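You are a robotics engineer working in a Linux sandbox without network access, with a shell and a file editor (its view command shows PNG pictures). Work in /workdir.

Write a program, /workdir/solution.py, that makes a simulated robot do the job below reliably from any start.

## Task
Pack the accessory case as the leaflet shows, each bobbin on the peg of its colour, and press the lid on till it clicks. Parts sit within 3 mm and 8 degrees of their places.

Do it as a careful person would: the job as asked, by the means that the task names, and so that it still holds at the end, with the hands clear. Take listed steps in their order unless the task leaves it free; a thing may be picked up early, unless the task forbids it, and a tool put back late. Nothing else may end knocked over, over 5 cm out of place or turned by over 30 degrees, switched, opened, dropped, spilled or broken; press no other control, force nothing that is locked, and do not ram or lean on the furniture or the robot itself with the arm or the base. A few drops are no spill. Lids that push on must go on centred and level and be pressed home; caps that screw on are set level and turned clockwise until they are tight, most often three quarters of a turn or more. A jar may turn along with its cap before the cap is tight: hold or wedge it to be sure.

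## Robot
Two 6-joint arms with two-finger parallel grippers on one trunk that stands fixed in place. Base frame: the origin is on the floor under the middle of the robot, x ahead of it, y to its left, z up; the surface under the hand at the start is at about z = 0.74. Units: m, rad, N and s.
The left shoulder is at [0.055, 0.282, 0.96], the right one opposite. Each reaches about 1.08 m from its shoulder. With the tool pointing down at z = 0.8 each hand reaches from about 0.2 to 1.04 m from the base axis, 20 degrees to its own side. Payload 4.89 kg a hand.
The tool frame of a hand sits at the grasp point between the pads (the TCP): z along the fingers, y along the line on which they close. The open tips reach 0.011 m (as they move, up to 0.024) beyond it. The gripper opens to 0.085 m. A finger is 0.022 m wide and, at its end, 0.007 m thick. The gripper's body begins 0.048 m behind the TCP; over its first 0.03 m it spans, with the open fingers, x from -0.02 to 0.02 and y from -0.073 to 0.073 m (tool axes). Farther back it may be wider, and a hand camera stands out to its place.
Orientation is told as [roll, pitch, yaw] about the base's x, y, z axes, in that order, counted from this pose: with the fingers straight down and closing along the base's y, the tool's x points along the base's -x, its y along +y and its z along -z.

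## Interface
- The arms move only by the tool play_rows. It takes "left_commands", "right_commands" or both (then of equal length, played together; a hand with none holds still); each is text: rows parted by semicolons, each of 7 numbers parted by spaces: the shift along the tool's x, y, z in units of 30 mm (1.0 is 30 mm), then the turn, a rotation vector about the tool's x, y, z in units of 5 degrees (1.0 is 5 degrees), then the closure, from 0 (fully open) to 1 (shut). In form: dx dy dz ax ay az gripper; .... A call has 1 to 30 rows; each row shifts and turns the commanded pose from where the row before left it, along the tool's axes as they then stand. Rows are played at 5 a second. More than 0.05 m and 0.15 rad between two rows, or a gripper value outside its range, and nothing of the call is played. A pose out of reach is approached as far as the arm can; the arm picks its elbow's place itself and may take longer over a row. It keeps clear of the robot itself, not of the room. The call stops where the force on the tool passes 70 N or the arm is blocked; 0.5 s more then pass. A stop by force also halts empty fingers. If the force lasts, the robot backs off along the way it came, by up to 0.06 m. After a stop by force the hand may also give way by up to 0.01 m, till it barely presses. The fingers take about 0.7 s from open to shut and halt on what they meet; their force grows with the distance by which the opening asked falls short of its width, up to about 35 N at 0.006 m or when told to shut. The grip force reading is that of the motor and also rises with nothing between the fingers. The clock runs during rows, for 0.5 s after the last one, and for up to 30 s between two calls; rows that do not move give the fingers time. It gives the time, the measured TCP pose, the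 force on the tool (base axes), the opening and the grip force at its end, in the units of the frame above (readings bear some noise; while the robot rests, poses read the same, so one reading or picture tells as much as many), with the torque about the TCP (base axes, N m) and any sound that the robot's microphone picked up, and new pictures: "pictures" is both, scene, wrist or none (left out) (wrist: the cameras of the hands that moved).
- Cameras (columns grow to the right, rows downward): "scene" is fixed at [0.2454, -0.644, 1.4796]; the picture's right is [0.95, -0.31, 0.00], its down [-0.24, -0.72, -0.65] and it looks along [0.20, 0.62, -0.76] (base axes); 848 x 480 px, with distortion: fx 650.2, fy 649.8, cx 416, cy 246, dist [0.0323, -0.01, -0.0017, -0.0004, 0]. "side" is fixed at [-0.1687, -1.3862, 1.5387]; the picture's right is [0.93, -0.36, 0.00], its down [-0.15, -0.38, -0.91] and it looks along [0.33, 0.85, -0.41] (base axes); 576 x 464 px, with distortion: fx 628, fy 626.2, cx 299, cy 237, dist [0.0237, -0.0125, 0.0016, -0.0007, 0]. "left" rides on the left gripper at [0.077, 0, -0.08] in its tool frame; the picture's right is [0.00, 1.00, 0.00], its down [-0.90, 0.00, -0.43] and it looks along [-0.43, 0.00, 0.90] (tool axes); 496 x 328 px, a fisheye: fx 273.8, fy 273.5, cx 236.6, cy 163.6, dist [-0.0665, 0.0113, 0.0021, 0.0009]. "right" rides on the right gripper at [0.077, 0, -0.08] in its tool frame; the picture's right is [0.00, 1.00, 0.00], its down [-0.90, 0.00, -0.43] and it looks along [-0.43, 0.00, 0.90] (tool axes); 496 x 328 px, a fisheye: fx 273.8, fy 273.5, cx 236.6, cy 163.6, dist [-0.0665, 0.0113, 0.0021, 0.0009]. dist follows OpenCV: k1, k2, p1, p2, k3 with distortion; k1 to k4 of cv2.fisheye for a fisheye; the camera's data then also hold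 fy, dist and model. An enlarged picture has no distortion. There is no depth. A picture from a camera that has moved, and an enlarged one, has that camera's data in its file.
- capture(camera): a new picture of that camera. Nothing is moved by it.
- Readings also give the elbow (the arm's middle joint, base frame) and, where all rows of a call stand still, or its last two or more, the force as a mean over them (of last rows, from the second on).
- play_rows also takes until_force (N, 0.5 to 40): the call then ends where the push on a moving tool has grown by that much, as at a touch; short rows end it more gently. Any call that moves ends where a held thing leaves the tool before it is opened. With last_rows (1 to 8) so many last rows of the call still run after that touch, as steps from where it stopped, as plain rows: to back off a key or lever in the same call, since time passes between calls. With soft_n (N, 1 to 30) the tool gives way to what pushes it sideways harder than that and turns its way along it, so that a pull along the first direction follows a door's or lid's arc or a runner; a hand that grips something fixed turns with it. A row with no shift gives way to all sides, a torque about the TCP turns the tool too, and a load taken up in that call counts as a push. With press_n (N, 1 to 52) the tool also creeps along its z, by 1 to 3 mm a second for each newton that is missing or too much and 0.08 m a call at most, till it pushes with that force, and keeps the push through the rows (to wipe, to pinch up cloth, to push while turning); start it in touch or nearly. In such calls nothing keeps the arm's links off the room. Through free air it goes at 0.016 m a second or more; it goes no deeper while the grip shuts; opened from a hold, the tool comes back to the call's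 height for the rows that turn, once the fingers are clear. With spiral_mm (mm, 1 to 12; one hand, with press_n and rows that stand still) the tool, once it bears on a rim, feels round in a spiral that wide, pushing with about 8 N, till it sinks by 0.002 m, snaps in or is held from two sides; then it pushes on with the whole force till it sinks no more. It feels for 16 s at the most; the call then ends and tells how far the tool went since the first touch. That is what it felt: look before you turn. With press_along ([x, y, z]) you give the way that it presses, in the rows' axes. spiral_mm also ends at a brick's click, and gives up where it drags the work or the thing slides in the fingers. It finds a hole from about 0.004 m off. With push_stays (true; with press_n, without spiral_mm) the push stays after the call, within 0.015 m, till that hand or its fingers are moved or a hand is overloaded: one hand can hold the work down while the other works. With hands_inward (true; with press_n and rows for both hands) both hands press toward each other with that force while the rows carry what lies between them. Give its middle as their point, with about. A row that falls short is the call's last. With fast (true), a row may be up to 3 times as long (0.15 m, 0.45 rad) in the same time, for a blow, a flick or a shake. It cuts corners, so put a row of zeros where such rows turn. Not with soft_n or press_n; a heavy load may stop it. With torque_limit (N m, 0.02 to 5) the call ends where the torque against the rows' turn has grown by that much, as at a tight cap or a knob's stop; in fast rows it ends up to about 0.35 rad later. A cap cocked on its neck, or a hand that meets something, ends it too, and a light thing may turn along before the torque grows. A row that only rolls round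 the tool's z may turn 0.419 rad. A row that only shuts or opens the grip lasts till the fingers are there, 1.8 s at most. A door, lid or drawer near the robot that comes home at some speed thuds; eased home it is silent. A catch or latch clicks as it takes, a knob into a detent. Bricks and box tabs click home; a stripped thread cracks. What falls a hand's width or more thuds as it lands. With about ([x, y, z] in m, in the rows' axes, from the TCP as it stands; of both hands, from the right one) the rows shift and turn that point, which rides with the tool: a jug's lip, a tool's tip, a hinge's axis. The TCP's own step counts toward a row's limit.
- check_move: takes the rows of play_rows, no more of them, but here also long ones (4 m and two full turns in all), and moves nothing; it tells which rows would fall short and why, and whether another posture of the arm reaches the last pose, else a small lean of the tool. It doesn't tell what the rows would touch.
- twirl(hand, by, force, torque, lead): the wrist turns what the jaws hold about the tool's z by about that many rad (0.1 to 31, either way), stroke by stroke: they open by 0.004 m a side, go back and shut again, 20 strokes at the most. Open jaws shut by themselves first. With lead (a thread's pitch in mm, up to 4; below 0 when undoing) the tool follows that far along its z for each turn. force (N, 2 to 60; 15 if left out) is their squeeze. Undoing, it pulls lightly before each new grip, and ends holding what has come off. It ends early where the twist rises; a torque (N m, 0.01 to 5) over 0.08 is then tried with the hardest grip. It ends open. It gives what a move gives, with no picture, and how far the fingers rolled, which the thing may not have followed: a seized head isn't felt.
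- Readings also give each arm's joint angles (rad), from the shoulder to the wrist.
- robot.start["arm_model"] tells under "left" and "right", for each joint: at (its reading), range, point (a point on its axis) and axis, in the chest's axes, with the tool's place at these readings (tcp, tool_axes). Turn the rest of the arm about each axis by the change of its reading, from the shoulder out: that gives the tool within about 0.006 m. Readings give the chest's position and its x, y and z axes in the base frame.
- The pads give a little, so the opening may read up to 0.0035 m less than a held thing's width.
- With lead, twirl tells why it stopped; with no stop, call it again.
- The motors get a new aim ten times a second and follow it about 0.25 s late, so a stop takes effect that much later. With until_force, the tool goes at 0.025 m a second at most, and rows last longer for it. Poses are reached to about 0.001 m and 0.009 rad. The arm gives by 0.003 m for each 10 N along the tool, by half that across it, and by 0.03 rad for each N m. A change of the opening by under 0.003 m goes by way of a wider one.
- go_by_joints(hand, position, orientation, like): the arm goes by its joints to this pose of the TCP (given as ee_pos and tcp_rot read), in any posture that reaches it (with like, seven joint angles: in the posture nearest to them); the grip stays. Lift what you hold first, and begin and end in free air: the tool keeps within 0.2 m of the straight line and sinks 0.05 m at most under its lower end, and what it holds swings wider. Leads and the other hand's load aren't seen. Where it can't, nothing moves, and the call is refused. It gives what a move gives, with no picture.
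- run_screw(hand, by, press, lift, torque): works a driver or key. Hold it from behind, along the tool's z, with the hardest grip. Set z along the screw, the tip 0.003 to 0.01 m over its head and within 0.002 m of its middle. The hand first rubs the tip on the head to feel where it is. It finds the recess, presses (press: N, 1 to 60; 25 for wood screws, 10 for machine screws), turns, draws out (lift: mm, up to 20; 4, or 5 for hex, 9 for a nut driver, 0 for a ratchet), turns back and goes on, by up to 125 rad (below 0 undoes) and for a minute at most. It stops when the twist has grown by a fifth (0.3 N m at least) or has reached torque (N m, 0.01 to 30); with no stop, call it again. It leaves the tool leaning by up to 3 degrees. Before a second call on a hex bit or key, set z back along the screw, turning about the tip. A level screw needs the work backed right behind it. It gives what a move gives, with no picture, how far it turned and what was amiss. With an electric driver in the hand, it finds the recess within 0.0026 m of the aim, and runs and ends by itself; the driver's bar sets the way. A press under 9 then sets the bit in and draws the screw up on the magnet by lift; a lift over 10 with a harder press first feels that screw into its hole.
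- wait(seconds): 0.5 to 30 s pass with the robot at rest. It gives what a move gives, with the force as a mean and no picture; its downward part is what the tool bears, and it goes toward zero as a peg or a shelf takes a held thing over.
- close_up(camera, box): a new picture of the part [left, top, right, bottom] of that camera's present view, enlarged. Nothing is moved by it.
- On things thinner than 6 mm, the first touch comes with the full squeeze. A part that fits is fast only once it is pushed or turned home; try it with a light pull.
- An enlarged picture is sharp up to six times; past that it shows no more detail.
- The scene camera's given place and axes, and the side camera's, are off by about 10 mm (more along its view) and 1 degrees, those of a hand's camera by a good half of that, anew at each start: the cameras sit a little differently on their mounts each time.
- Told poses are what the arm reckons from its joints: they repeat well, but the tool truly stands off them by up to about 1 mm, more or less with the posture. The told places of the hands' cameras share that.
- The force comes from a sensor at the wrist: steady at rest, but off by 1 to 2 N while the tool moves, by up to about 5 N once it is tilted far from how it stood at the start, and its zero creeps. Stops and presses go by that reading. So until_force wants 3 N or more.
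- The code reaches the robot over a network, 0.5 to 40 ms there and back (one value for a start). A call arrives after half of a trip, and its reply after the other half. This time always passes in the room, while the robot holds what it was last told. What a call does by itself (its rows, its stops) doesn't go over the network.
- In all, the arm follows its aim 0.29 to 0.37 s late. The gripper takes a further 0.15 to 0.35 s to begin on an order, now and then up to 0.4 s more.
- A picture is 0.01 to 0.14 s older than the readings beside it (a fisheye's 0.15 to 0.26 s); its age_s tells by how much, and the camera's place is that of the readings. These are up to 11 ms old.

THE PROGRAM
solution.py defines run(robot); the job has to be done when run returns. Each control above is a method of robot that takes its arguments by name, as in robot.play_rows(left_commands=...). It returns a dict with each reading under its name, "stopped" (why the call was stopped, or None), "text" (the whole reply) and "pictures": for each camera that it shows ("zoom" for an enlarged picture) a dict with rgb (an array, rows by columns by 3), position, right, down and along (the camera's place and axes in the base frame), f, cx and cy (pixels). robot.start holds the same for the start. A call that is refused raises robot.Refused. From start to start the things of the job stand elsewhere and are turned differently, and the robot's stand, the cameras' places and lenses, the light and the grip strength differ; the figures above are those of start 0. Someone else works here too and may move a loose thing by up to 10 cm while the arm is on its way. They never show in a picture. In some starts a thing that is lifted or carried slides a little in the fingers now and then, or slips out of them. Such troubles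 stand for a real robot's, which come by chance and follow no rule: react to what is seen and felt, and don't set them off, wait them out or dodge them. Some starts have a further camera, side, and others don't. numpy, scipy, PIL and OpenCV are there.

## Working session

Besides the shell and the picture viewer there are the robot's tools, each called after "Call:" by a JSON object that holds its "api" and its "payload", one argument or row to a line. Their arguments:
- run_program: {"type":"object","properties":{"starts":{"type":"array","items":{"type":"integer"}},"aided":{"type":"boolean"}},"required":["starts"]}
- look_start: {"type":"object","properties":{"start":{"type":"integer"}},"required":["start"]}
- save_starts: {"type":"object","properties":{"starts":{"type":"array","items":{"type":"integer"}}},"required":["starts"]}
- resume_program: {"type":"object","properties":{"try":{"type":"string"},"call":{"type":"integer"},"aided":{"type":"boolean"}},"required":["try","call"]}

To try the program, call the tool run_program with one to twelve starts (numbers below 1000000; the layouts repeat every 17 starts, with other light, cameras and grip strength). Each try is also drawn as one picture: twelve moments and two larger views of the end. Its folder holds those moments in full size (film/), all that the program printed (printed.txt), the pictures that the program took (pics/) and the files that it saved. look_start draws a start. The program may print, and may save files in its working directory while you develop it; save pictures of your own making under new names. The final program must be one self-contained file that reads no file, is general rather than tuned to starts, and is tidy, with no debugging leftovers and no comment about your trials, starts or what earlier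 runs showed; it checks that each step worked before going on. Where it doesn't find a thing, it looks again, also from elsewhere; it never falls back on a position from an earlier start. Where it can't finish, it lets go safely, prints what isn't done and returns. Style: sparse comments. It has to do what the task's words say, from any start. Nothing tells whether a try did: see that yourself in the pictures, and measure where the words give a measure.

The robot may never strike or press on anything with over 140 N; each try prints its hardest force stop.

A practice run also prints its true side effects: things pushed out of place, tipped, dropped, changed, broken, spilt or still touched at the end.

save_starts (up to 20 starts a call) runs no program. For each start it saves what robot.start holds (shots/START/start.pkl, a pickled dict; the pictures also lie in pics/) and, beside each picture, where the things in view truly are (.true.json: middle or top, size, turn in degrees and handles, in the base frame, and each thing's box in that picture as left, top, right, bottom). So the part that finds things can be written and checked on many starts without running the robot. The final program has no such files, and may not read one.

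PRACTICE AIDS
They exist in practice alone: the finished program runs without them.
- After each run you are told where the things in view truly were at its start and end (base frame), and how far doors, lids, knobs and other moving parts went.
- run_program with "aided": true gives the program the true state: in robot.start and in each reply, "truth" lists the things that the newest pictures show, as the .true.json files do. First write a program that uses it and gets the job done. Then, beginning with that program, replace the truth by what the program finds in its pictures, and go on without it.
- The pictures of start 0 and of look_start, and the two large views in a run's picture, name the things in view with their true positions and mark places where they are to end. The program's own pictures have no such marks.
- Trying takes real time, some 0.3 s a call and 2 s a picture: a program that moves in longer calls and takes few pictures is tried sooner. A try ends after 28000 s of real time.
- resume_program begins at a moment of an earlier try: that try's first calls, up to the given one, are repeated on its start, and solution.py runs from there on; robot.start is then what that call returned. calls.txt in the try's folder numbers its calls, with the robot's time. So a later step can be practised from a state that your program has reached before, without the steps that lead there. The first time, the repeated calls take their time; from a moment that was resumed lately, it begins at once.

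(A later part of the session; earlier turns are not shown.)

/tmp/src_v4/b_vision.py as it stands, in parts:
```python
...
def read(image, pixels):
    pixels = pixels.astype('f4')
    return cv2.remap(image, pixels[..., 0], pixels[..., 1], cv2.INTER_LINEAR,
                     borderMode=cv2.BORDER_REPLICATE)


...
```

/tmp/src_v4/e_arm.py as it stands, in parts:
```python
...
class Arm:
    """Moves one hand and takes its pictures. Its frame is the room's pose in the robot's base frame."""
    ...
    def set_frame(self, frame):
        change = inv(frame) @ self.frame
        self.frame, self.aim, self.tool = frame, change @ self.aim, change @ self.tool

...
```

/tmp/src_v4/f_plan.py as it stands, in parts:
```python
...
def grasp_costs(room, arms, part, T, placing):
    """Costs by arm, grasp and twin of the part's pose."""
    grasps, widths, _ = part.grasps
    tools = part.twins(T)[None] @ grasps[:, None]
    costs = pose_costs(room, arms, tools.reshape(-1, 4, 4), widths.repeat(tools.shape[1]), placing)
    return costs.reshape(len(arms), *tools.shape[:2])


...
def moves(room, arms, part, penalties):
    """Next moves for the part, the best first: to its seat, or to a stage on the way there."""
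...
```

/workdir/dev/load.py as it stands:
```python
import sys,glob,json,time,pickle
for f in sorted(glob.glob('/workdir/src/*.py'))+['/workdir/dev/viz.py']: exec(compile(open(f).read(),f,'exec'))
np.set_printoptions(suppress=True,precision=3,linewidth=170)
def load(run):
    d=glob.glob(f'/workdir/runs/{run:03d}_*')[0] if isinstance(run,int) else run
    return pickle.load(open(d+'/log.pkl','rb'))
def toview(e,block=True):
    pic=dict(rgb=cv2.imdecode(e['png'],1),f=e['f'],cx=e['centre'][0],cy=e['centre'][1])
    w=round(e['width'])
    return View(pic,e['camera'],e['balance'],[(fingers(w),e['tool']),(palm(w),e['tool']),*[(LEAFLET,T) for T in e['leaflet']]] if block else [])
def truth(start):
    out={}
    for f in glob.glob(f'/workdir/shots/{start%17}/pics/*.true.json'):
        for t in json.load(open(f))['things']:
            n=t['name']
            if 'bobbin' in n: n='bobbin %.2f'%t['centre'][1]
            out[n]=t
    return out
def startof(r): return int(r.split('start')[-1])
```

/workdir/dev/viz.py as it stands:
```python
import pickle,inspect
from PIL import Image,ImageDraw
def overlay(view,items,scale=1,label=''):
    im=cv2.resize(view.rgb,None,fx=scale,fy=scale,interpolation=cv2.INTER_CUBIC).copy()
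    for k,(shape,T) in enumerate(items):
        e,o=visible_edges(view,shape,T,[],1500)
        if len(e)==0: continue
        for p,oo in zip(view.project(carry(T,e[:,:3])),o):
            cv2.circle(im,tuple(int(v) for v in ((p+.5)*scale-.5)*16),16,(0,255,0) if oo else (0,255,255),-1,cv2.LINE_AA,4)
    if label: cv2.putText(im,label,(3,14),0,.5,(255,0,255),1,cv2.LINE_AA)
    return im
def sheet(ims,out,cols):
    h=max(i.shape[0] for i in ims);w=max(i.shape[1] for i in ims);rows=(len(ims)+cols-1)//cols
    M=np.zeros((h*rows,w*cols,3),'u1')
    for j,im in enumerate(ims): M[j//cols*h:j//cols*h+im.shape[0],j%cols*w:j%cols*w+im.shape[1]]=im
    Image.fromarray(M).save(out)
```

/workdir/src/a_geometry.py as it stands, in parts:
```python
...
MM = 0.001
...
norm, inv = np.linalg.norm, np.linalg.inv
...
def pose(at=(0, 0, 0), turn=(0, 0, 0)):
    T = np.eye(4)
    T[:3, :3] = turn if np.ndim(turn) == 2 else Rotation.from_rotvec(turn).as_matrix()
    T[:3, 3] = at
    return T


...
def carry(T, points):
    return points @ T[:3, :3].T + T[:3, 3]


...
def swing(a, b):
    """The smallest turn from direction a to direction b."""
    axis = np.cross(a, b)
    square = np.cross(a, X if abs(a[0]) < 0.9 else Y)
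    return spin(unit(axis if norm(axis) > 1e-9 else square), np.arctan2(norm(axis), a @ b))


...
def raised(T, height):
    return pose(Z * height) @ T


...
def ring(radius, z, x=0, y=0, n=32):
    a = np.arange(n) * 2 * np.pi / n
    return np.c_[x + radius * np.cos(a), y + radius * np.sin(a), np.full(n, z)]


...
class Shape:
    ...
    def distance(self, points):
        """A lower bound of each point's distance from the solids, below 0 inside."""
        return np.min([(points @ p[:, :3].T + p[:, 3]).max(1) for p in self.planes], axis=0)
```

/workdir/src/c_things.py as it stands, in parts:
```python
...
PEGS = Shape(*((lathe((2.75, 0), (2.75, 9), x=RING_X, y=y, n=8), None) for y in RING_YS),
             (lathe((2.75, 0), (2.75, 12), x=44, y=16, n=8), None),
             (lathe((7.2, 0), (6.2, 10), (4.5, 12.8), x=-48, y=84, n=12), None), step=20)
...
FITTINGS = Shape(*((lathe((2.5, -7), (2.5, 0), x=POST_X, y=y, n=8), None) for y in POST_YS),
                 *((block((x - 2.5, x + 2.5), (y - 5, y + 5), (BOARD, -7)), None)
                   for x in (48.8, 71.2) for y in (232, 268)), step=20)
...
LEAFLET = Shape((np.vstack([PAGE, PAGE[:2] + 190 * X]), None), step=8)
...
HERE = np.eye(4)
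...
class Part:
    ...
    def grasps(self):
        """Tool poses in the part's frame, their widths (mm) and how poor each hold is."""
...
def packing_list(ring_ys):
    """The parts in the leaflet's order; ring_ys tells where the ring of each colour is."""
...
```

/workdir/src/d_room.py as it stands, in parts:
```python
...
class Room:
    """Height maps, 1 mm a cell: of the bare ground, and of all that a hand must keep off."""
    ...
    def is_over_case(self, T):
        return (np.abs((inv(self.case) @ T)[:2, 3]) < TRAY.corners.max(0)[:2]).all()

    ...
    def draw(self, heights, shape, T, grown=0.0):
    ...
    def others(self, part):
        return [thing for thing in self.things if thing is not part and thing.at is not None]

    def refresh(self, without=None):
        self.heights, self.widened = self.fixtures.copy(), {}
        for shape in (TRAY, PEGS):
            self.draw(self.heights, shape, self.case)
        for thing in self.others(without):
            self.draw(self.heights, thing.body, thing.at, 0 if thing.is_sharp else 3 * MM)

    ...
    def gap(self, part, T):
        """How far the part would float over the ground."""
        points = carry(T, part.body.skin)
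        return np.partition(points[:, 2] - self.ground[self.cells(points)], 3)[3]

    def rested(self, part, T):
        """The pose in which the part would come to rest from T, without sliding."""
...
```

```bash
cd /workdir; cat src/g_job.py
```

```text
# ---------------------------------------------------------------- the job

TILES = [(-150, -110), (70, -110), (70, 100), (70, 310), (-150, 310), (-150, 100), (-70, -290)]
OUTER_TILES = [(-150, -450), (70, -450), (150, -250), (150, 0), (150, 250), (70, 500), (-150, 500)]
SLANTED = (-16, -24)
ATTEMPTS = 10


class Failure(Exception):
    """The job cannot go on."""


class Job:
    def __init__(self, robot):
        self.room = Room()
        self.arms = [Arm(robot, side, self.room) for side in ('left', 'right')]
        self.arm, self.parts, self.lid = self.arms[0], [], case_lid()
        self.origin, self.is_shut = None, False

    def use(self, arm):
        if arm is not self.arm:
            self.arm.park()
            self.arm = arm
        if not arm.is_calibrated:
            arm.calibrate()
        return arm

    def look(self, point, radius, distance, **choice):
        self.room.refresh()
        arm = self.arm if self.arm.load else min(
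            self.arms, key=lambda arm: arm.viewpoints(point, distance, **choice)[1].min() + 1.5 * (arm is not self.arm))
        return self.use(arm).look(point, radius, distance, **choice)

    def look_at_tile(self, tile, **choice):
        return self.look(np.array([*tile, BOARD]) * MM, 0.15, 0.33, **choice)

    def locate_case(self):
        arm = self.arm
        for x, y in ((0, 0), (0, 0.2), (0, -0.2), (0.15, 0), (-0.15, 0)):
            with contextlib.suppress(Setback):
                fit = find_case(arm.look(np.array([x, y, 0]), 0.3, 0.42, yaws=[0], leans=[-10]))
                if fit.score > FAIR:
                    arm.set_frame(arm.frame @ nudged(fit.T, np.r_[0, 0, 0, rotvec(swing(fit.T[:3, 2], Z))]))
                    return arm.calibrate()
        raise Failure('the case was not found')

    def locate_leaflet(self):
        for y in (0, 0.15, -0.15):
            with contextlib.suppress(Setback):
                view = self.arm.look(np.array([0.2, y, 0.03]), 0.3, 0.45, yaws=[0, 20, -20], leans=[-25])
                place = find_leaflet([view])
                if place is not None:
                    return place
        raise Failure('the leaflet was not found')

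    def survey(self):
        room, (first, second) = self.room, self.arms
        second.park()
        self.parts = packing_list(ring_colours(self.locate_case()))
        second.set_frame(first.frame)
        room.leaflet = [(LEAFLET, self.locate_leaflet())]
        room.draw(room.fixtures, *room.leaflet[0], 5 * MM)
        room.draw(room.fixtures, STAND, inv(first.frame))
        room.things = [self.lid, *self.parts]
        views, doubtful = [self.look_at_tile(tile) for tile in TILES], []
        for part in sorted(room.things, key=lambda part: (part.colour == 'white', -part.body.radius)):
            found = sight(views, part, room)
            part.at = found.T if found.merit > FAINT else None
            if found.merit < SURE:
                doubtful.append(part)
        for part in doubtful:
            with contextlib.suppress(Setback, Failure):
                self.locate(part)

    def see_case(self, view, hiding=()):
        """The pose in which the view shows the case; if it has been moved away, it is sought."""
        case = sight_case(view, self.room, [*self.room.blockers(), *hiding])
        if case is None:
            self.find_case_again()
            raise Setback('the case has moved')
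        return case

    def find_case_again(self):
        room = self.room
        for yaws in ((0, 15, -15), (60, -60)):
            view = self.look(room.case[:3, 3], 0.22, 0.38, yaws=yaws)
            change = room.case @ inv(flattened(find_case(view).T))
            case = sight_case(view.moved(change), room, room.blockers())
            if case is not None:
                return room.move_case(inv(change) @ case)
        raise Setback('the case is not seen')

    def registered(self, views, view):
        """Adds a view of the case. The first tells where it stands; later ones are moved to agree."""
        case = self.see_case(view)
        if not views:
            self.room.move_case(case)
        return [*views, view.moved(self.room.case @ inv(case))]

    def examine(self, part, views=()):
        """Measures the part from close by and from several sides; tells how surely it is there."""
        part.is_sharp = False
        for _ in range(3):
            in_case = self.room.is_over_case(part.at)
            radius = 0.07 if in_case else part.shape.radius + 0.025
            view = self.look(part.at[:3, 3], radius, 0.2, earlier=views, leans=SLANTED)
            views = self.registered(views, view) if in_case else [*views, view]
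            found = sight(views, part, self.room, places=2)
            if found.merit > FAINT:
                if norm((found.T - part.at)[:3, 3]) > 0.025:
                    views = views[-1:]
                part.at = found.T
            if len(views) > 1 and not FAINT < found.merit < SURE:
                break
        merit = found.merit if len(views) > 1 else 0
        part.is_sharp = merit > FAINT
        return merit

    def locate(self, part, views=()):
        """Finds the part where it was, or else round there, or else anywhere on the table."""
        last = part.at
        near = [] if last is None else [tuple(last[:2, 3] / MM)]
        tiles = near + sorted(TILES, key=lambda tile: sum(norm(np.subtract(tile, n)) for n in near)) + OUTER_TILES
        for least, choice in ((FAIR, {}), (0.35, dict(leans=SLANTED, yaws=(75, -75, 120, -120)))):
            part.at = last
            if last is not None and self.examine(part, () if choice else views) > least:
                return
            for tile in tiles:
                part.at = None
                with contextlib.suppress(Setback):
                    found = sight([self.look_at_tile(tile, **choice)], part, self.room)
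                    part.at = found.T
                    if found.merit > FAINT and self.examine(part) > least:
                        return
        part.at = None
        raise Failure(f'the {part.name} was not found')

    def is_seated(self, part, T):
        shift, turn = part.apart(T, self.room.case @ part.seat)
        return shift < 2.4 * MM and turn < 6.5 * DEG

    def approach(self, part):
        """Brings a hand in front of the best grasp that it can get to."""
        self.room.refresh(without=part)
        options = moves(self.room, self.arms, part, [1.0 * (arm is not self.arm) for arm in self.arms])
        for move in itertools.islice(options, 12):
            self.room.refresh()
            arm, tool = move.arm, move.lying @ move.grasp
            try:
                self.use(arm).opening = move.opening
                arm.travel(backed(tool), then=line(backed(tool), tool))
                return move
            except Setback:
                arm.failures.append((tool, np.inf))
                self.room.refresh(without=part)
        raise Setback(f'the {part.name} is out of reach')

    def pick(self, part):
        move = self.approach(part)
        arm = move.arm
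        view = arm.zoom(part.at[:3, 3], part.shape.radius + 0.015)
        fit = Fit([view], part.shape, move.lying, (2.5, 2, 1, 1, 0.5), self.room.screens(part),
                  belief(move.lying, (2 * MM, 2 * MM, 0.5 * MM), (0.01, 0.01, 0.03)))
        if fit.edge_score < FAIR or norm((fit.T - move.lying)[:3, 3]) > 3 * MM:
            arm.failures.append((move.lying @ move.grasp, 0.3))
            raise Setback(f'the {part.name} has moved')
        lying = part.nearest(fit.T, move.lying)
        tool = lying @ move.grasp
        arm.move(line(arm.aim, backed(tool)), still=0)
        why = arm.feel(backed(tool, 0.016), 5 * MM) or arm.feel(tool, 2 * MM)
        if why and norm((arm.tool - tool)[:3, 3]) > 2 * MM:
            arm.failures.append((tool, 1))
            raise Setback('the fingers met something')
        arm.grip(move.width - SQUEEZE)
        if not -4.5 < arm.width - move.width < 2.5:
            arm.failures.append((tool, 0.5))
            arm.grip(move.opening)
            raise Setback(f'the {part.name} is not in the fingers as meant')
        arm.load, self.origin, part.at = (part, inv(arm.aim) @ lying), lying, None
        return move

    def align(self, stage, tool):
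        """Looks at the load and the case; gives the tool pose that sets the load down."""
        arm = self.arm
        part, held = arm.load
        view = arm.zoom((arm.tool @ held)[:3, 3], part.shape.radius + 0.012)
        fit = sight_held(view.moved(inv(arm.tool)), part, held)
        if not arm.is_holding or fit.score < FAINT:
            raise Setback(f'the {part.name} is not seen in the fingers')
        arm.load, target = (part, fit.T), stage
        if stage is None:
            view = arm.zoom((self.room.case @ part.seat)[:3, 3] * (1, 1, 0), 0.08)
            case = self.see_case(view, [(part.shape, arm.tool @ fit.T)])
            self.room.move_case(case)
            target = case @ part.seat
        return part.nearest(target, tool @ fit.T) @ inv(fit.T)

    def hover(self, stage):
        """Carries the load to just over its seat or a stage; gives the tool pose that sets it down."""
        arm, part = self.arm, self.arm.load[0]
        for _ in range(3):
            self.room.refresh()
            options = placings(self.room, arm, self.room.case @ part.seat if stage is None else stage)
            planned = next((tool for _, tool in options[:6] if arm.route(raised(tool, HOVER), [tool])), None)
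            if planned is None:
                raise Setback(f'the {part.name} cannot be set down as it is held')
            arm.travel(raised(planned, HOVER))
            tool = self.align(stage, planned)
            if is_near(tool, planned, 5 * MM, 6 * DEG):
                break
        for _ in range(3):
            above = raised(tool, max((arm.aim - tool)[2, 3], part.entry + 4 * MM))
            arm.move(line(arm.aim, above) + line(above, raised(tool, part.entry + 4 * MM), 0.012))
            planned, tool = tool, self.align(stage, tool)
            if is_near(tool, planned, 1.5 * MM, 2 * DEG):
                return tool
        raise Setback(f'the {part.name} keeps sliding')

    def lower(self, stage):
        """Sets the load down, working it in where it catches on a rim or a peg."""
        arm, part = self.arm, self.arm.load[0]
        tool = self.hover(stage)
        self.room.refresh()
        room = self.room.room_under(carry(tool, hand_points(arm.held_width, SPARE)[0]), 1)
        depth = np.clip(room - LEAST_ROOM, -MOST_DROP, 1.5 * MM)
        arm.move(line(arm.aim, raised(tool, part.entry + 3 * MM)), still=0)
        arm.feel(raised(tool, -depth), 1.2 * MM, 4)

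        def height():
            if not arm.is_holding:
                raise Setback(f'the {part.name} slipped out')
            return (arm.tool - tool)[2, 3] + min(depth, 0)

        if stage is None and height() > 1.5 * MM:
            arm.press(10, 5)
        if stage is None and height() > 2.5 * MM:
            arm.press(8, 3, spiral_mm=3)
        if height() > (2.5 if stage is None else 5) * MM:
            raise Setback(f'the {part.name} does not go down')

    def place(self, stage):
        arm, part = self.arm, self.arm.load[0]
        for tries_left in (2, 1, 0):
            try:
                self.lower(stage)
                if part is self.lid and stage is None:
                    self.press_lid()
                break
            except Setback:
                arm.grip(arm.opening)
                if not (arm.is_holding and tries_left):
                    raise
                arm.move(line(arm.aim, raised(arm.aim, 0.02), 0.01), still=0)
        part.at = arm.tool @ arm.load[1]
        arm.let_go(arm.held_width + SPARE)

    def press_lid(self):
        arm = self.arm
        for force in (28, 36, 45):
            arm.heard = ''
            arm.press(force, 10)
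            if 'snap' in arm.heard or 'click' in arm.heard:
                self.is_shut = True
                return
        raise Setback('the lid does not click')

    def recover(self):
        """Frees the hand after a setback, setting down what it still holds."""
        arm = self.arm
        arm.grip(arm.opening)
        self.room.refresh()
        if arm.is_holding:
            spots = [(placings(self.room, arm, T), T) for T in stages(self.room, arm.load[0])]
            spots = sorted((spot for spot in spots if spot[0]), key=lambda spot: spot[0][0][0])
            for stage in [*(T for _, T in spots[:2]), self.origin]:
                with contextlib.suppress(Setback):
                    if arm.is_holding:
                        return self.place(stage)
        if arm.load:
            part, held = arm.load
            if arm.is_holding:
                arm.feel(raised(arm.aim, TABLE * MM - arm.aim[2, 3]), 3 * MM)
            part.at = self.room.rested(part, arm.tool @ held)
            arm.let_go(arm.held_width + SPARE)
        elif not arm.is_free(arm.aim[None])[0]:
            arm.move(line(arm.aim, backed(arm.aim), 0.02))

    def review(self, part):
        """Looks whether the loose things round the part are still where they were."""
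        view = self.look_at_tile(part.at[:2, 3] / MM)
        for thing in self.room.others(part):
            if norm((thing.at - part.at)[:2, 3]) < 0.14 and not self.room.is_over_case(thing.at):
                found = sight([view], thing, self.room, places=3)
                if found.merit > SURE and norm((found.T - thing.at)[:2, 3]) > 8 * MM:
                    thing.at, thing.is_sharp = found.T, False

    def pack(self, part):
        """Brings the part to its seat; tells whether it had to be taken up for that."""
        views, was_taken = [], False
        for _ in range(ATTEMPTS):
            try:
                self.locate(part, views)
                if part is not self.lid and self.is_seated(part, part.at):
                    return was_taken
                stage, was_taken = self.pick(part).stage, True
                self.place(stage)
                is_packed = stage is None and part is not self.lid
                views = self.registered([], self.arm.zoom(part.at[:3, 3], 0.06)) if is_packed else []
            except Setback:
                views = []
                with contextlib.suppress(Setback):
                    self.recover()
                    if part.at is not None:
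                        self.review(part)
            if self.is_shut:
                return True
        raise Failure(f'the {part.name} could not be put in its place')

    def strays(self):
        """The parts that two views of the whole case don't show in their seats."""
        views = []
        try:
            for _ in range(2):
                view = self.look(self.room.case[:3, 3], 0.125, 0.27, earlier=views, leans=(-10, -16))
                views = self.registered(views, view)
        except Setback:
            return self.parts
        sightings = [settle(views, part, part.at, self.room) for part in self.parts]
        return [part for part, found in zip(self.parts, sightings)
                if found.merit < FAIR or not self.is_seated(part, found.T)]

    def do(self):
        self.survey()
        for part in self.parts:
            self.pack(part)
        for _ in range(3):
            if not any([self.pack(part) for part in self.strays()]):
                break
        self.pack(self.lid)

    def undone(self):
        names = [part.name for part in self.parts if part.at is None or not self.is_seated(part, part.at)]
        return (names if self.parts else ['all parts']) + [self.lid.name] * (not self.is_shut)


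def run(robot):
    job = Job(robot)
    try:
        job.do()
    except (Failure, Setback) as reason:
        print(f'Not in place: {", ".join(job.undone())} ({reason})')
    with contextlib.suppress(Setback):
        job.room.refresh()
        job.arm.park()
```

```bash
cd /workdir; cat dev/tr.sh; cat dev/show.py; cat dev/t_replay.py; cat dev/x_drop.py; cat dev/log.py; ls runs | tail -15
```

```text
#!/bin/bash
# usage: tr.sh run from to
awk -v a=${2:-0} -v b=${3:-99999} '$1+0>=a && $1+0<=b' runs/$1/trace.txt | grep -v ' pic ' | sed -E "s/ +/ /g; s/\[ /[/g; s/ \]/]/g; s/stopped in row [0-9]+ \((left|right) hand\): //g; s/the force on the tool changed by as much as was asked; the commanded pose now lies on the row's line, as far along as the tool got/TOUCH/g; s/\| \[.*TOUCH.*//; s/'press_along': \[[^]]*\],? ?//; s/\"(left|right) joints allow[^\"]*\",? ?//g; s/-> //" | grep -v "play {'until_force': 5} | None" | cut -c1-${4:-200}
# show.py RUN i j k ... : logged pictures with their fits
exec(open('/workdir/dev/load.py').read())
D=load('runs/'+sys.argv[1]);L=D['log']
P={p.name:p.shape for p in [case_lid(),*packing_list(dict(yellow=12,blue=48,red=84))]};P['case']=CASE
idx=[int(a) for a in sys.argv[2:] if a.isdigit()] or [i for i,e in enumerate(L) if sys.argv[2] in e['by'][:5] and (len(sys.argv)<4 or sys.argv[3] in str(e['part']))]
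ims=[]
for i in idx[:24]:
    e=L[i];v=toview(e);s=(400 if len(idx)>4 else 700)/max(v.size)
    ims.append(overlay(v,[(P[n],T) for n,T in e['fits'][-3:] if 'raw' not in sys.argv],s,'%d t%.0f %s %s'%(i,e['t'],e['by'][1],e['part'])))
sheet(ims,'view/a.png',4 if len(idx)>4 else 2)
# t_replay.py RUN part pic pic ... : sight on logged pictures, then the best moves
exec(open('/workdir/dev/load.py').read())
np.set_printoptions(precision=1)
D=load('runs/'+sys.argv[1]);L=D['log'];es=[L[int(i)] for i in sys.argv[3:]];e=es[0]
room=Room(); things=[case_lid(),*packing_list(dict(yellow=12,blue=48,red=84))]
P={p.name:p for p in things}
for k,T in D['seats'].items(): P[k].seat=T
room.move_case(e['tray']); room.things=things
for k,T in e['things'].items(): P[k].at=T; P[k].is_sharp=T is not None and room.is_over_case(T)
room.leaflet=[(LEAFLET,T) for T in e['leaflet']]; room.draw(room.fixtures,*room.leaflet[0],5*MM)
job=Job.__new__(Job); job.room=room; job.find_case_again=lambda: None
part=next(p for p in things if sys.argv[2] in p.name); views=[]
for x in es:
    views=job.registered(views,toview(x)) if room.is_over_case(part.at) else [*views,toview(x)]
    f=sight(views,part,room,places=2); print('%.2f'%f.merit,f.T[:3,3]*1e3,f.T[:3,2]*100); part.at=f.T
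class Rb: start=pickle.load(open('shots/%d/start.pkl'%(startof(sys.argv[1])%17),'rb'))
arms=[Arm(Rb,s,room) for s in ('left','right')]
for a in arms: a.set_frame(e['case'])
room.refresh(without=part); t=time.time()
for m in itertools.islice(moves(room,arms,part,[0,1]),3):
    T=m.lying@m.grasp; print(m.arm.side,m.width,m.opening,m.stage is None,T[:3,3]*1e3,T[:3,2]*100,'%.1f s'%(time.time()-t))
# practice only: each part is let go once on its way
DROPPED, _inner_play = set(), Arm.play


def _dropping_play(arm, path, still=0, **o):
    if arm.load and not o and len(path) > 12 and arm.load[0].name not in DROPPED:
        rng = np.random.default_rng(int(arm.frame[0, 3] * 1e6) + len(DROPPED))
        DROPPED.add(arm.load[0].name)
        k = int(rng.integers(min(len(path), 30) * 0.55, min(len(path), 30) - 2))
        rows = arm.rows(path[:k + 3])[f'{arm.side}_commands'].split(';')
        wide = 1 - min(arm.width + 4, 85) / OPEN
        rows = rows[:k] + [' '.join(r.split()[:6] + ['%.4f' % wide]) for r in rows[k:]]
        arm.take(arm.robot.play_rows(**{f'{arm.side}_commands': ';'.join(rows)}))
        arm.aim = arm.tool
        say('DROP', arm.load[0].name, pp(arm.tool @ arm.load[1]))
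        arm.grip(arm.width)
        arm.opening = arm.width - 13
        return 'drop'
    return _inner_play(arm, path, still, **o)


Arm.play = _dropping_play
# ---- development logging
import pickle, time, traceback, sys
LOG, TRACE, JOB, DEPTH, BRIEF = [], [], [], [0], []
np.set_printoptions(suppress=True, precision=1, linewidth=200)
_picture = Arm.picture


def say(*a):
    t = max(arm.reply['t'] for arm in JOB[0].arms) if JOB else 0
    TRACE.append('%6.1f %s%s' % (t, '  ' * DEPTH[0], ' '.join(str(x) for x in a)))


def pp(T):
    return 'None' if T is None else '%s z%s' % (T[:3, 3] * 1e3, (T[:3, 2] * 100).round().astype(int))


def dd(A, B):
    d = difference(A, B)
    return '%smm %sdeg' % (d[:3] * 1e3, d[3:] / DEG)


def _logged_picture(self, box):
    view = _picture(self, box)
    f, names = sys._getframe(1), []
    while f and len(names) < 14:
        names.append(f.f_code.co_name)
        f = f.f_back
    LOG.append(dict(side=self.side, by=[n for n in names if n != 'wrapped'], png=cv2.imencode('.png', view.rgb)[1], f=view.f, centre=view.centre,
                    camera=view.camera, tool=self.tool, width=self.width, case=self.frame, tray=self.room.case, mount=self.mount,
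                    balance=self.balance, t=self.reply['t'], leaflet=[T for _, T in self.room.leaflet],
                    things={p.name: p.at for p in self.room.things}, part=getattr(JOB[0], 'current', None), fits=[],
                    load=self.load and (self.load[0].name, self.load[1])))
    say('pic', len(LOG) - 1, self.side)
    return view


Arm.picture = _logged_picture


def wrap(owner, name, before=None, after=None):
    inner = owner[name] if isinstance(owner, dict) else getattr(owner, name)

    def wrapped(*a, **k):
        if before:
            say(name, before(*a, **k))
            DEPTH[0] += 1
        try:
            r = inner(*a, **k)
        except Exception as e:
            if not getattr(e, 'told', 0):
                e.told = 1
                say('!!', name, repr(e))
                if name not in ('travel',):
                    BRIEF.append('%s:%s' % (getattr(JOB[0], 'current', '')[-8:], str(e)[-40:]))
            raise
        finally:
            DEPTH[0] -= bool(before)
        if after:
            text = after(r, *a, **k)
            if text:
                say('->', name, text)
        return r
    if isinstance(owner, dict):
        owner[name] = wrapped
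    else:
        setattr(owner, name, wrapped)


def mark(name, T):
    if T is not None and LOG:
        LOG[-1]['fits'].append((name, T))
    return ''


def _pack(job, part):
    job.current = part.name
    return part.name


def _play(r, arm, path, still=0, **o):
    if r or o:
        return '%s | %s | at %s F%s w%.1f | %s' % (o, r, arm.tool[:3, 3] * 1e3, np.array(arm.reply[arm.side + '_ft_force']), arm.width,
                                                 [l for l in arm.reply['text'].splitlines() if not l.startswith(('left_', 'right_', 't:', 'chest'))] if r or 'press_n' in o else '')


G = globals()
wrap(Job, '__init__', after=lambda r, job, robot: JOB.append(job))
wrap(Job, 'pack', _pack)
wrap(Job, 'locate', lambda job, part, *a: part.name)
wrap(Job, 'lower')
wrap(Job, 'press_lid')
wrap(Job, 'strays', lambda job: '', lambda r, job: str([p.name for p in r]))
wrap(Job, 'recover', lambda job: '')
wrap(Job, 'review', lambda job, part: '')
wrap(Job, 'find_case_again', lambda job: '')
wrap(Job, 'pick', lambda job, part: pp(part.at))
wrap(Job, 'approach', after=lambda m, job, part: '%s w%d %s tool %s' % (m.arm.side, m.width, 'seat' if m.stage is None else 'STAGE ' + pp(m.stage), pp(m.lying @ m.grasp)))
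wrap(Job, 'place', lambda job, stage: pp(stage))
wrap(Job, 'align', after=lambda r, job, target, tool: dd(r, tool) + ' goal ' + pp(r))
wrap(Job, 'is_seated', after=lambda r, job, part, T: '%s %s %s' % (r, part.name, dd(part.nearest(T, job.room.case @ part.seat), job.room.case @ part.seat)))
wrap(Arm, 'calibrate', lambda arm: arm.side, lambda r, arm: 'case %s mount %s' % (pp(arm.frame), dd(arm.mount, MOUNT)))
wrap(Arm, 'travel')
wrap(Arm, 'play', after=_play)
wrap(Arm, 'grip', after=lambda r, arm, o: 'asked %.1f width %.1f force %.1f' % (o, arm.width, arm.reply[arm.side + '_grip_force']))
wrap(G, 'sight', after=lambda r, views, part, room, **k: '%s n%d merit %.2f %s' % (part.name, len(views), r.merit, pp(r.T)) + mark(part.name, r.T))
wrap(G, 'sight_held', after=lambda r, view, part, held: 'score %.2f %s' % (r.score, dd(r.T, held)) + mark(part.name, JOB[0].arm.tool @ r.T))
wrap(G, 'sight_case', after=lambda r, view, room, others: ('UNSEEN' if r is None else dd(r, HERE)) + mark('case', r))
_fit = Fit.__init__


def _logged_fit(self, views, shape, T, *a, **k):
    _fit(self, views, shape, T, *a, **k)
    who = sys._getframe(1).f_code.co_name
    if who in ('pick', 'is_seated'):
        say(who, 'fit score %.2f %.2f' % (self.edge_score, self.score), dd(self.T, T), mark(JOB[0].current, self.T))


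Fit.__init__ = _logged_fit
_run = run


def run(robot):
    t0 = time.process_time()
    try:
        _run(robot)
    except Exception:
        say(traceback.format_exc())
        print(traceback.format_exc()[-500:])
    job = JOB[0]
    print('t %.0f cpu %.0f' % (max(a.reply['t'] for a in job.arms), time.process_time() - t0), '; '.join(BRIEF)[:400])
    open('trace.txt', 'w').write('\n'.join(TRACE) + '\n')
    pickle.dump(dict(log=LOG, arms={a.side: (a.frame, a.mount, a.balance) for a in job.arms},
                     leaflet=[T for _, T in job.room.leaflet], seats={p.name: p.seat for p in job.parts},
                     things={p.name: p.at for p in job.room.things}), open('log.pkl', 'wb'))
012_start45
012_start47
012_start66
013_start35
013_start38
013_start42
013_start45
013_start46
013_start50
014_start51
014_start53
014_start56
014_start58
014_start60
014_start66
```

```bash
cd /workdir; for s in 51 53 56 60; do echo == $s; wc -l runs/014_start$s/trace.txt 2>/dev/null || ls runs/014_start$s; done
```

```text
== 51
548 runs/014_start51/trace.txt
== 53
333 runs/014_start53/trace.txt
== 56
734 runs/014_start56/trace.txt
== 60
624 runs/014_start60/trace.txt
```

```bash
cd /workdir; grep -n "pack \|DROP\|!!" runs/014_start56/trace.txt | cut -c1-170 | tail -40
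```

```text
27:  55.0 pack oil dropper
48: 137.2     DROP oil dropper [49.  25.4 51.7] z[ 27 -95  14]
50: 138.5     !! travel Setback('drop')
98: 211.5 pack spool stopper
113: 242.9     DROP spool stopper [44.6 16.4 41.3] z[  0   0 100]
115: 244.2     !! travel Setback('drop')
252: 617.7 pack tape measure
267: 651.0     DROP tape measure [39.5 86.1 34.2] z[  0   0 100]
269: 652.3     !! travel Setback('drop')
310: 708.9 pack yellow bobbin
344: 754.9 pack blue bobbin
359: 784.4     DROP blue bobbin [-30.8  34.8  37.4] z[  0   0 100]
361: 785.8     !! travel Setback('drop')
404: 844.0 pack red bobbin
438: 893.6 pack needle tube
453: 921.2     DROP needle tube [  2.7 -17.7  49. ] z[-40  92   0]
455: 922.5     !! travel Setback('drop')
497: 980.1 pack cleaning brush
512:1007.4     DROP cleaning brush [-74.9 -12.2  32.8] z[  1   0 100]
514:1008.8     !! travel Setback('drop')
557:1099.0     !! pick Setback('the cleaning brush is not in the fingers as meant')
644:1271.1     !! travel Setback('stopped in row 22 (left hand): the held thing left the tool; the commanded pose is now the measured one')
724:1406.2   !! pack Failure('the cleaning brush could not be put in its place')
```

```bash
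cd /workdir; dev/tr.sh 014_start56 1000 1410 190 | grep -v "sight_case\|-> grip" | grep "approach\|is_seated\|!!\|DROP\|grip\|sight_held\|press" | head -70
```

```text
1003.5 grip asked 3.0 width 12.1 force 25.1
1007.4 DROP cleaning brush [-74.9 -12.2 32.8] z[1 0 100]
1008.8 grip asked 16.0 width 16.0 force 0.0
1008.8 !! travel Setback('drop')
1010.5 grip asked 3.0 width 2.0 force 0.1
1011.8 grip asked 3.0 width 2.0 force 0.1
1013.6 grip asked 19.0 width 19.3 force 0.2
1029.5 is_seated False cleaning brush [-65.3 91.6 -10.8]mm [28. 86. -28.3]deg
1037.7 approach left w15 STAGE [-117. 180. -9.] z[-100 0 0] tool [-98.9 49.2 15.] z[1 -1 -100]
1046.1 grip asked 6.0 width 15.1 force 23.6
1049.5 sight_held score 0.69 [-0.2 -0.1 0.3]mm [-0. 0. -0.2]deg
1053.2 sight_held score 0.67 [-0.1 -0. 0.1]mm [1.3 -0.3 0.9]deg
1059.6 grip asked 22.0 width 22.0 force 0.0
1071.0 is_seated False cleaning brush [-69.1 242.3 -10.7]mm [-0.3 89.7 0.2]deg
1088.9 approach right w76 STAGE [-28. 197. -7.5] z[0 0 100] tool [-126.9 180.3 2.5] z[87 1 -50]
1097.3 grip asked 67.0 width 67.1 force 0.1
1099.0 grip asked 85.0 width 85.1 force 0.1
1099.0 !! pick Setback('the cleaning brush is not in the fingers as meant')
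1100.4 grip asked 85.0 width 85.1 force 0.2
1118.2 is_seated False cleaning brush [-125.9 234.7 -10.7]mm [-0.5 89.8 0.4]deg
1123.8 approach right w15 STAGE [-117. 180. -9.] z[0 -100 0] tool [-173.5 180.8 12.] z[0 0 -100]
1132.4 grip asked 6.0 width 14.8 force 22.7
1137.3 sight_held score 0.64 [-0.3 -0.2 -0.]mm [0.7 0.1 0.1]deg
1140.1 sight_held score 0.69 [0.1 -0.1 0.]mm [-0.5 -0.1 0.]deg
1146.9 grip asked 22.0 width 22.0 force 0.1
1158.3 is_seated False cleaning brush [-69.1 242.2 -11.]mm [-68. 68.2 70.5]deg
1167.1 approach right w15 STAGE [-117. 180. -9.] z[0 -100 0] tool [-124.4 179.6 13.3] z[-1 3 -100]
1175.9 grip asked 6.0 width 15.1 force 26.8
1178.6 sight_held score 0.68 [-0.2 -0.1 -0.]mm [0.4 -0.1 -0.7]deg
1182.4 sight_held score 0.67 [-0. -0. -0.]mm [-0.3 0.2 0.1]deg
1189.1 grip asked 22.0 width 22.0 force 0.2
1200.5 is_seated False cleaning brush [-69.1 242.8 -11.1]mm [-67.5 68.2 70.1]deg
1208.2 approach right w15 STAGE [-117. 180. -9.] z[0 -100 0] tool [-124.5 180.1 13.2] z[0 3 -100]
1216.9 grip asked 6.0 width 15.1 force 21.8
1219.5 sight_held score 0.72 [-0.5 -0.1 -0.1]mm [1.2 -0.2 -0.1]deg
1222.4 sight_held score 0.72 [-0.1 -0.1 0.1]mm [-0.1 -0. 0.1]deg
1228.3 grip asked 22.0 width 22.0 force 0.0
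1239.7 is_seated False cleaning brush [-69.9 243.4 -10.8]mm [-68.7 69.2 69.5]deg
1256.8 approach left w76 STAGE [-28. 197. -7.5] z[0 0 100] tool [-117.4 171.1 2.4] z[0 87 -49]
1266.1 grip asked 67.0 width 76.0 force 30.4
1271.1 !! travel Setback('the held thing left the tool; the commanded pose is now the measured one')
1272.4 grip asked 67.0 width 67.1 force 0.0
1273.7 grip asked 67.0 width 67.1 force 0.1
1275.5 grip asked 83.0 width 83.2 force 0.0
1292.2 is_seated False cleaning brush [-3.3 271.2 -10.4]mm [107.8 -32.7 108.3]deg
1302.7 approach left w15 STAGE [-117. 180. -9.] z[0 -100 0] tool [-64.2 189.3 12.4] z[0 0 -100]
1311.3 grip asked 6.0 width 15.1 force 24.7
1315.2 sight_held score 0.76 [-0.1 0.1 0.3]mm [-1.2 0.4 -0.7]deg
1318.0 sight_held score 0.73 [-0.1 -0. 0.1]mm [-0.3 -0.1 -0.]deg
1323.7 grip asked 22.0 width 22.0 force 0.1
1335.1 is_seated False cleaning brush [-70.3 241.7 -10.4]mm [-68.6 69.4 68.9]deg
1342.8 approach left w76 STAGE [-28. 197. -7.5] z[0 0 100] tool [-117.8 169.4 2.9] z[1 87 -50]
1352.1 grip asked 67.0 width 76.0 force 30.4
1357.0 sight_held score 0.81 [0.4 0. 0.6]mm [-0.2 1. -0.3]deg
1359.8 sight_held score 0.66 [0. 0. -0.1]mm [-0.1 -0.5 -0.1]deg
1366.4 grip asked 83.0 width 82.8 force 0.0
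1377.6 is_seated False cleaning brush [20.3 260.2 -8.5]mm [0.4 -0. 89.4]deg
1381.2 approach left w12 seat tool [-35.1 198.2 16.4] z[0 0 -100]
1389.8 grip asked 3.0 width 12.1 force 22.8
1395.0 sight_held score 0.72 [-0.3 0. 0.]mm [0.6 -1.1 0.1]deg
1398.0 sight_held score 0.76 [0.2 0. -0.3]mm [-0. 0.2 -0.2]deg
1403.7 grip asked 19.0 width 19.3 force 0.1
1406.2 !! pack Failure('the cleaning brush could not be put in its place')
1406.2 is_seated True oil dropper [1.4 -0.4 0.1]mm [0.2 0. -0.7]deg
1406.2 is_seated True spool stopper [0.2 -0.2 0.2]mm [-0.1 -0.1 0.]deg
1406.2 is_seated True tape measure [-0.3 0.3 0.3]mm [0. -0.2 0.]deg
1406.2 is_seated True yellow bobbin [-0.2 0.2 -0.]mm [0. 0.4 -0.]deg
1406.2 is_seated True blue bobbin [0.4 -0.1 -0.]mm [-0.1 -0.2 -0.]deg
1406.2 is_seated True red bobbin [-0.1 0.3 -0.1]mm [-0.1 -0.1 -0.]deg
1406.2 is_seated True needle tube [-0.4 -0.1 0.5]mm [0.1 0. 0.2]deg
```

```bash
cd /workdir; for s in 51 60; do echo == $s; tail -32 runs/014_start$s/trace.txt | grep -v is_seated | cut -c1-160 | tail -22; done; echo == 53; grep -n "DROP" runs/014_start53/trace.txt; awk '/DROP spool/{f=1} f' runs/014_start53/trace.txt | grep "pic\|sight " | head -24 | cut -c1-140
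```

```text
== 51
 848.3   pick [14.1 12.   7.7] z[-45  89   0]
 848.3     !! approach Setback('the needle tube is out of reach')
 848.3   recover 
 852.1     -> grip asked 85.0 width 85.3 force 0.1
 852.1   review 
 855.5     pic 126 left
 855.5   locate needle tube
 858.6     pic 127 left
 858.6     -> sight_case [-0.4  0.7 -0.2]mm [ 0.  -0.1  0. ]deg
 858.6     -> sight needle tube n1 merit 0.69 [13.7 12.6  7.7] z[-45  89   0]
 864.9     pic 128 left
 864.9     -> sight_case [0.2 0.1 0.2]mm [-0.  -0.1  0. ]deg
 864.9     -> sight needle tube n2 merit 0.70 [13.7 12.5  7.6] z[-45  89   0]
 864.9   pick [13.7 12.5  7.6] z[-45  89   0]
 864.9     !! approach Setback('the needle tube is out of reach')
 864.9   recover 
 868.7     -> grip asked 85.0 width 85.3 force 0.1
 868.7   review 
 871.9     pic 129 left
 871.9   !! pack Failure('the needle tube could not be put in its place')
== 60
 969.5     pic 146 left
 969.5     -> sight buttonhole slide n2 merit 0.60 [-148.6   66.5   -5.1] z[-58  82  -3]
 969.5   pick [-148.6   66.5   -5.1] z[-58  82  -3]
 969.5     !! approach Setback('the buttonhole slide is out of reach')
 969.5   recover 
 974.5     -> grip asked 85.0 width 85.1 force 0.1
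 974.5   review 
 977.9     pic 147 left
 977.9   locate buttonhole slide
 981.3     pic 148 left
 981.3     -> sight buttonhole slide n1 merit 0.66 [-148.7   67.1   -6.1] z[-58  82   2]
 992.8     pic 149 left
 992.8     -> sight buttonhole slide n2 merit 0.62 [-148.8   66.5   -4.9] z[-57  82   3]
 992.8   pick [-148.8   66.5   -4.9] z[-57  82   3]
 992.8     !! approach Setback('the buttonhole slide is out of reach')
 992.8   recover 
 997.9     -> grip asked 85.0 width 85.1 force 0.1
 997.9   review 
1001.0     pic 150 left
1001.0   !! pack Failure('the buttonhole slide could not be put in its place')
== 53
42: 106.4     DROP oil dropper [ 35.8 -16.8  51.8] z[ -4 -99  12]
102: 191.0     DROP spool stopper [43.9 15.8 54.8] z[  0   0 100]
 202.0     pic 29 left
 202.0     -> sight copper thimble n1 merit 0.61 [152.2   6.2 -19.9] z[-99   7 -13]
 206.8     pic 30 left
 206.8     -> sight spool stopper n1 merit 0.24 [53.8 89.6  7.3] z[32 81 49]
 213.6     pic 31 left
 213.6     -> sight spool stopper n2 merit 0.21 [64.8 58.9  8.8] z[-99   0 -16]
 219.0     pic 32 left
 219.0     -> sight spool stopper n1 merit 0.45 [  9.5 102.7   8.1] z[  1 -99 -17]
 227.8     pic 33 left
 227.8     -> sight spool stopper n1 merit 0.25 [ -7.8 111.6  -7.1] z[ -1  89 -45]
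 234.7     pic 34 left
 234.7     -> sight spool stopper n2 merit 0.22 [ 8.9 99.8  7.6] z[  3 -98 -20]
 239.6     pic 35 left
 239.6     -> sight spool stopper n1 merit 0.55 [ 10.3 101.6   8.2] z[  1 -99 -17]
 248.4     pic 36 left
 248.4     -> sight spool stopper n1 merit 0.31 [ 10.7 101.5   0.3] z[  2 -98 -21]
 255.4     pic 37 left
 255.4     -> sight spool stopper n2 merit 0.25 [ 82.1 167.2  -6.9] z[-73  -2 -68]
 261.0     pic 38 left
 261.0     -> sight spool stopper n1 merit 0.48 [  47.5 -101.9    9.6] z[  0 100  -1]
 270.5     pic 39 left
 270.5     -> sight spool stopper n1 merit 0.23 [  41.7 -110.3   10.9] z[-2 96 29]
 277.5     pic 40 left
 277.5     -> sight spool stopper n2 merit 0.16 [  55.4 -100.     4.1] z[  0  98 -17]
```

```bash
cd /workdir; export OMP_NUM_THREADS=1; python dev/show.py 014_start51 127 128; cp view/a.png view/b1.png; python dev/show.py 014_start60 148 149; cp view/a.png view/b2.png; python dev/show.py 014_start53 30 31 raw; cp view/a.png view/b3.png; python - <<'E'
import cv2,numpy as np
ims=[cv2.imread('/workdir/view/b%d.png'%i) for i in (1,2,3)]
ims=[cv2.resize(i,(1000,int(i.shape[0]*1000/i.shape[1]))) for i in ims]
cv2.imwrite('/workdir/view/a.png',np.vstack(ims))
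E
```

```text
(no output)
```

View /workdir/view/a.png

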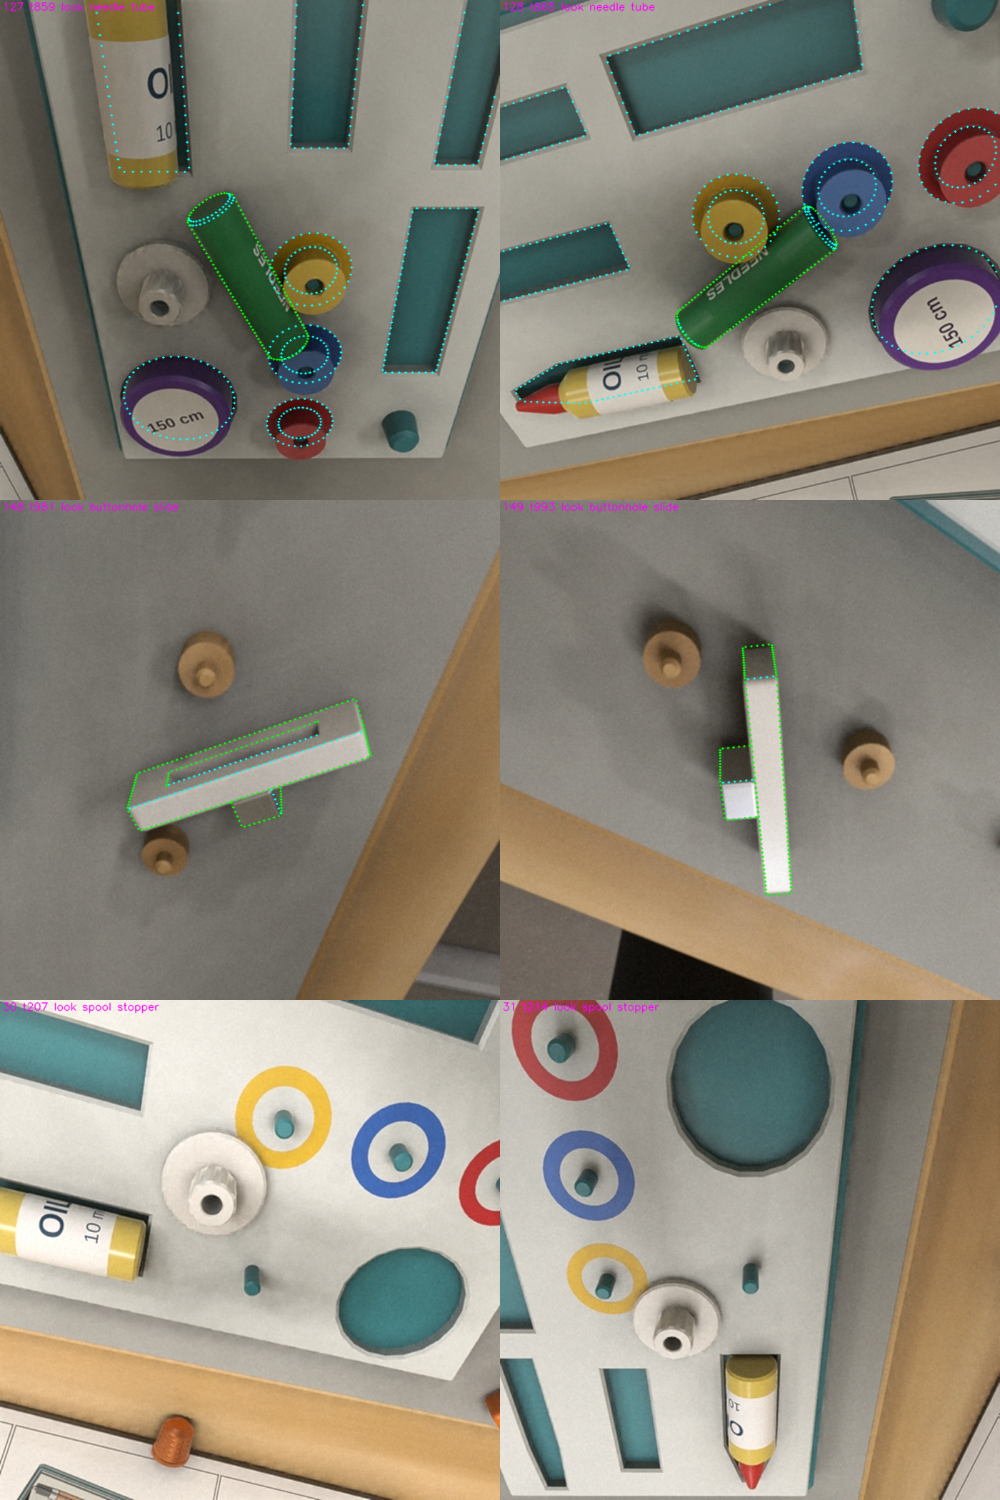

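```bash
cd /workdir; cat dev/load.py | head -40; cat > dev/t_mc.py <<'E'
# t_mc.py N [part] : random resting poses among the packed parts; how often is there no pick?
exec(open('/workdir/dev/load.py').read())
np.set_printoptions(precision=0,suppress=True)
D=load('runs/014_start51');e=D['log'][127]
room=Room(); parts=packing_list(dict(yellow=12,blue=48,red=84)); room.things=parts
room.leaflet=[(LEAFLET,T) for T in e['leaflet']]; room.draw(room.fixtures,*room.leaflet[0],5*MM)
class Rb: start=pickle.load(open('shots/0/start.pkl','rb'))
arms=[Arm(Rb,s,room) for s in ('left','right')]
for a in arms: a.set_frame(e['case'])
N=int(sys.argv[1]); only=[a for a in sys.argv[2:] if a!='full']; FULL='full' in sys.argv
def clear(part,T):
    pts=carry(T,part.hull)
    return all(s.distance(carry(inv(P),pts)).min()>0 and part.body.distance(carry(inv(T)@P,s.skin)).min()>0 for s,P in [(PEGS,HERE),(FITTINGS,HERE),*((t.body,t.at) for t in room.others(part))])
for i,part in enumerate(parts):
    for k,p in enumerate(parts): p.at,p.is_sharp=(p.seat if k<i else None),True
    if only and not any(o in part.name for o in only): continue
    rng=np.random.default_rng(i); bad=[];n=0;t=time.time();costs=[]
    while n<N:
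        up=part.rests[rng.integers(len(part.rests))]
        if part.shape.radius>0.028 and part.is_round and abs(up[2])>0.99 and 'tape' not in part.name: continue
        T=pose((rng.uniform(-.062,.062),rng.uniform(-.095,.095),0.03),Z*rng.uniform(0,6.28))@swing(up,Z)
        T=raised(T,-room.gap(part,T))
        if not clear(part,room.rested(part,T)): continue
        if rng.random()<0.6:
            d=ring(MM,0,n=36)[rng.integers(36)]
            for _ in range(25):
                if not clear(part,pose(d)@T): break
                T=pose(d)@T
        T=room.rested(part,T)
        if not clear(part,T) or not room.is_over_case(T): continue
        n+=1; part.at=T; room.refresh(without=part)
        if FULL: ok=next(moves(room,arms,part,[0,0]),None) is not None
        else:
            c=grasp_costs(room,arms,part,T,False); ok=np.isfinite(c).any(); costs.append((c+part.grasps[2][None,:,None]).min())
        if not ok: bad.append(T)
    print(part.name,'grasps',len(part.grasps[0]),'none %d/%d'%(len(bad),N),'%.1fs each'%((time.time()-t)/N),flush=True)
    for T in bad[:5]: print('    ',T[:3,3]*1e3,'z',T[:3,2]*100,'x',T[:3,0]*100)
E
OMP_NUM_THREADS=1 timeout 550 python dev/t_mc.py 40
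```

```text
import sys,glob,json,time,pickle
for f in sorted(glob.glob('/workdir/src/*.py'))+['/workdir/dev/viz.py']: exec(compile(open(f).read(),f,'exec'))
np.set_printoptions(suppress=True,precision=3,linewidth=170)
def load(run):
    d=glob.glob(f'/workdir/runs/{run:03d}_*')[0] if isinstance(run,int) else run
    return pickle.load(open(d+'/log.pkl','rb'))
def toview(e,block=True):
    pic=dict(rgb=cv2.imdecode(e['png'],1),f=e['f'],cx=e['centre'][0],cy=e['centre'][1])
    w=round(e['width'])
    return View(pic,e['camera'],e['balance'],[(fingers(w),e['tool']),(palm(w),e['tool']),*[(LEAFLET,T) for T in e['leaflet']]] if block else [])
def truth(start):
    out={}
    for f in glob.glob(f'/workdir/shots/{start%17}/pics/*.true.json'):
        for t in json.load(open(f))['things']:
            n=t['name']
            if 'bobbin' in n: n='bobbin %.2f'%t['centre'][1]
            out[n]=t
    return out
def startof(r): return int(r.split('start')[-1])
oil dropper grasps 1872 none 0/40 0.1s each
spool stopper grasps 1376 none 1/40 0.2s each
     [42.  2. 10.] z [ 82.   6. -57.] x [57.  3. 82.]
tape measure grasps 1872 none 0/40 0.2s each
yellow bobbin grasps 1872 none 0/40 0.3s each
blue bobbin grasps 1872 none 0/40 0.2s each
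red bobbin grasps 1872 none 1/40 0.3s each
     [ 23. -38.  10.] z [-73.  69.  -7.] x [ -4.   5. 100.]
needle tube grasps 1248 none 1/40 0.1s each
     [19.  4.  8.] z [-20.  98.   0.] x [  0.  -0. 100.]
cleaning brush grasps 3744 none 0/40 0.2s each
buttonhole slide grasps 1872 none 4/40 0.2s each
     [-41.  16.   6.] z [ 31.   0. -95.] x [-11. -99.  -4.]
     [-50.  27.   2.] z [  -0.    0. -100.] x [-100.    5.    0.]
     [-33.  47.  10.] z [91. 42.  0.] x [-42.  91.   0.]
     [-32.  46.  10.] z [99. 10.  0.] x [ 10. -99.  -0.]
copper thimble grasps 1246 none 2/40 0.1s each
     [ 24. -66.   8.] z [ 67. -73. -14.] x [16. -3. 99.]
     [-27.  70.   8.] z [ 51. -85. -13.] x [  1. -14.  99.]
```

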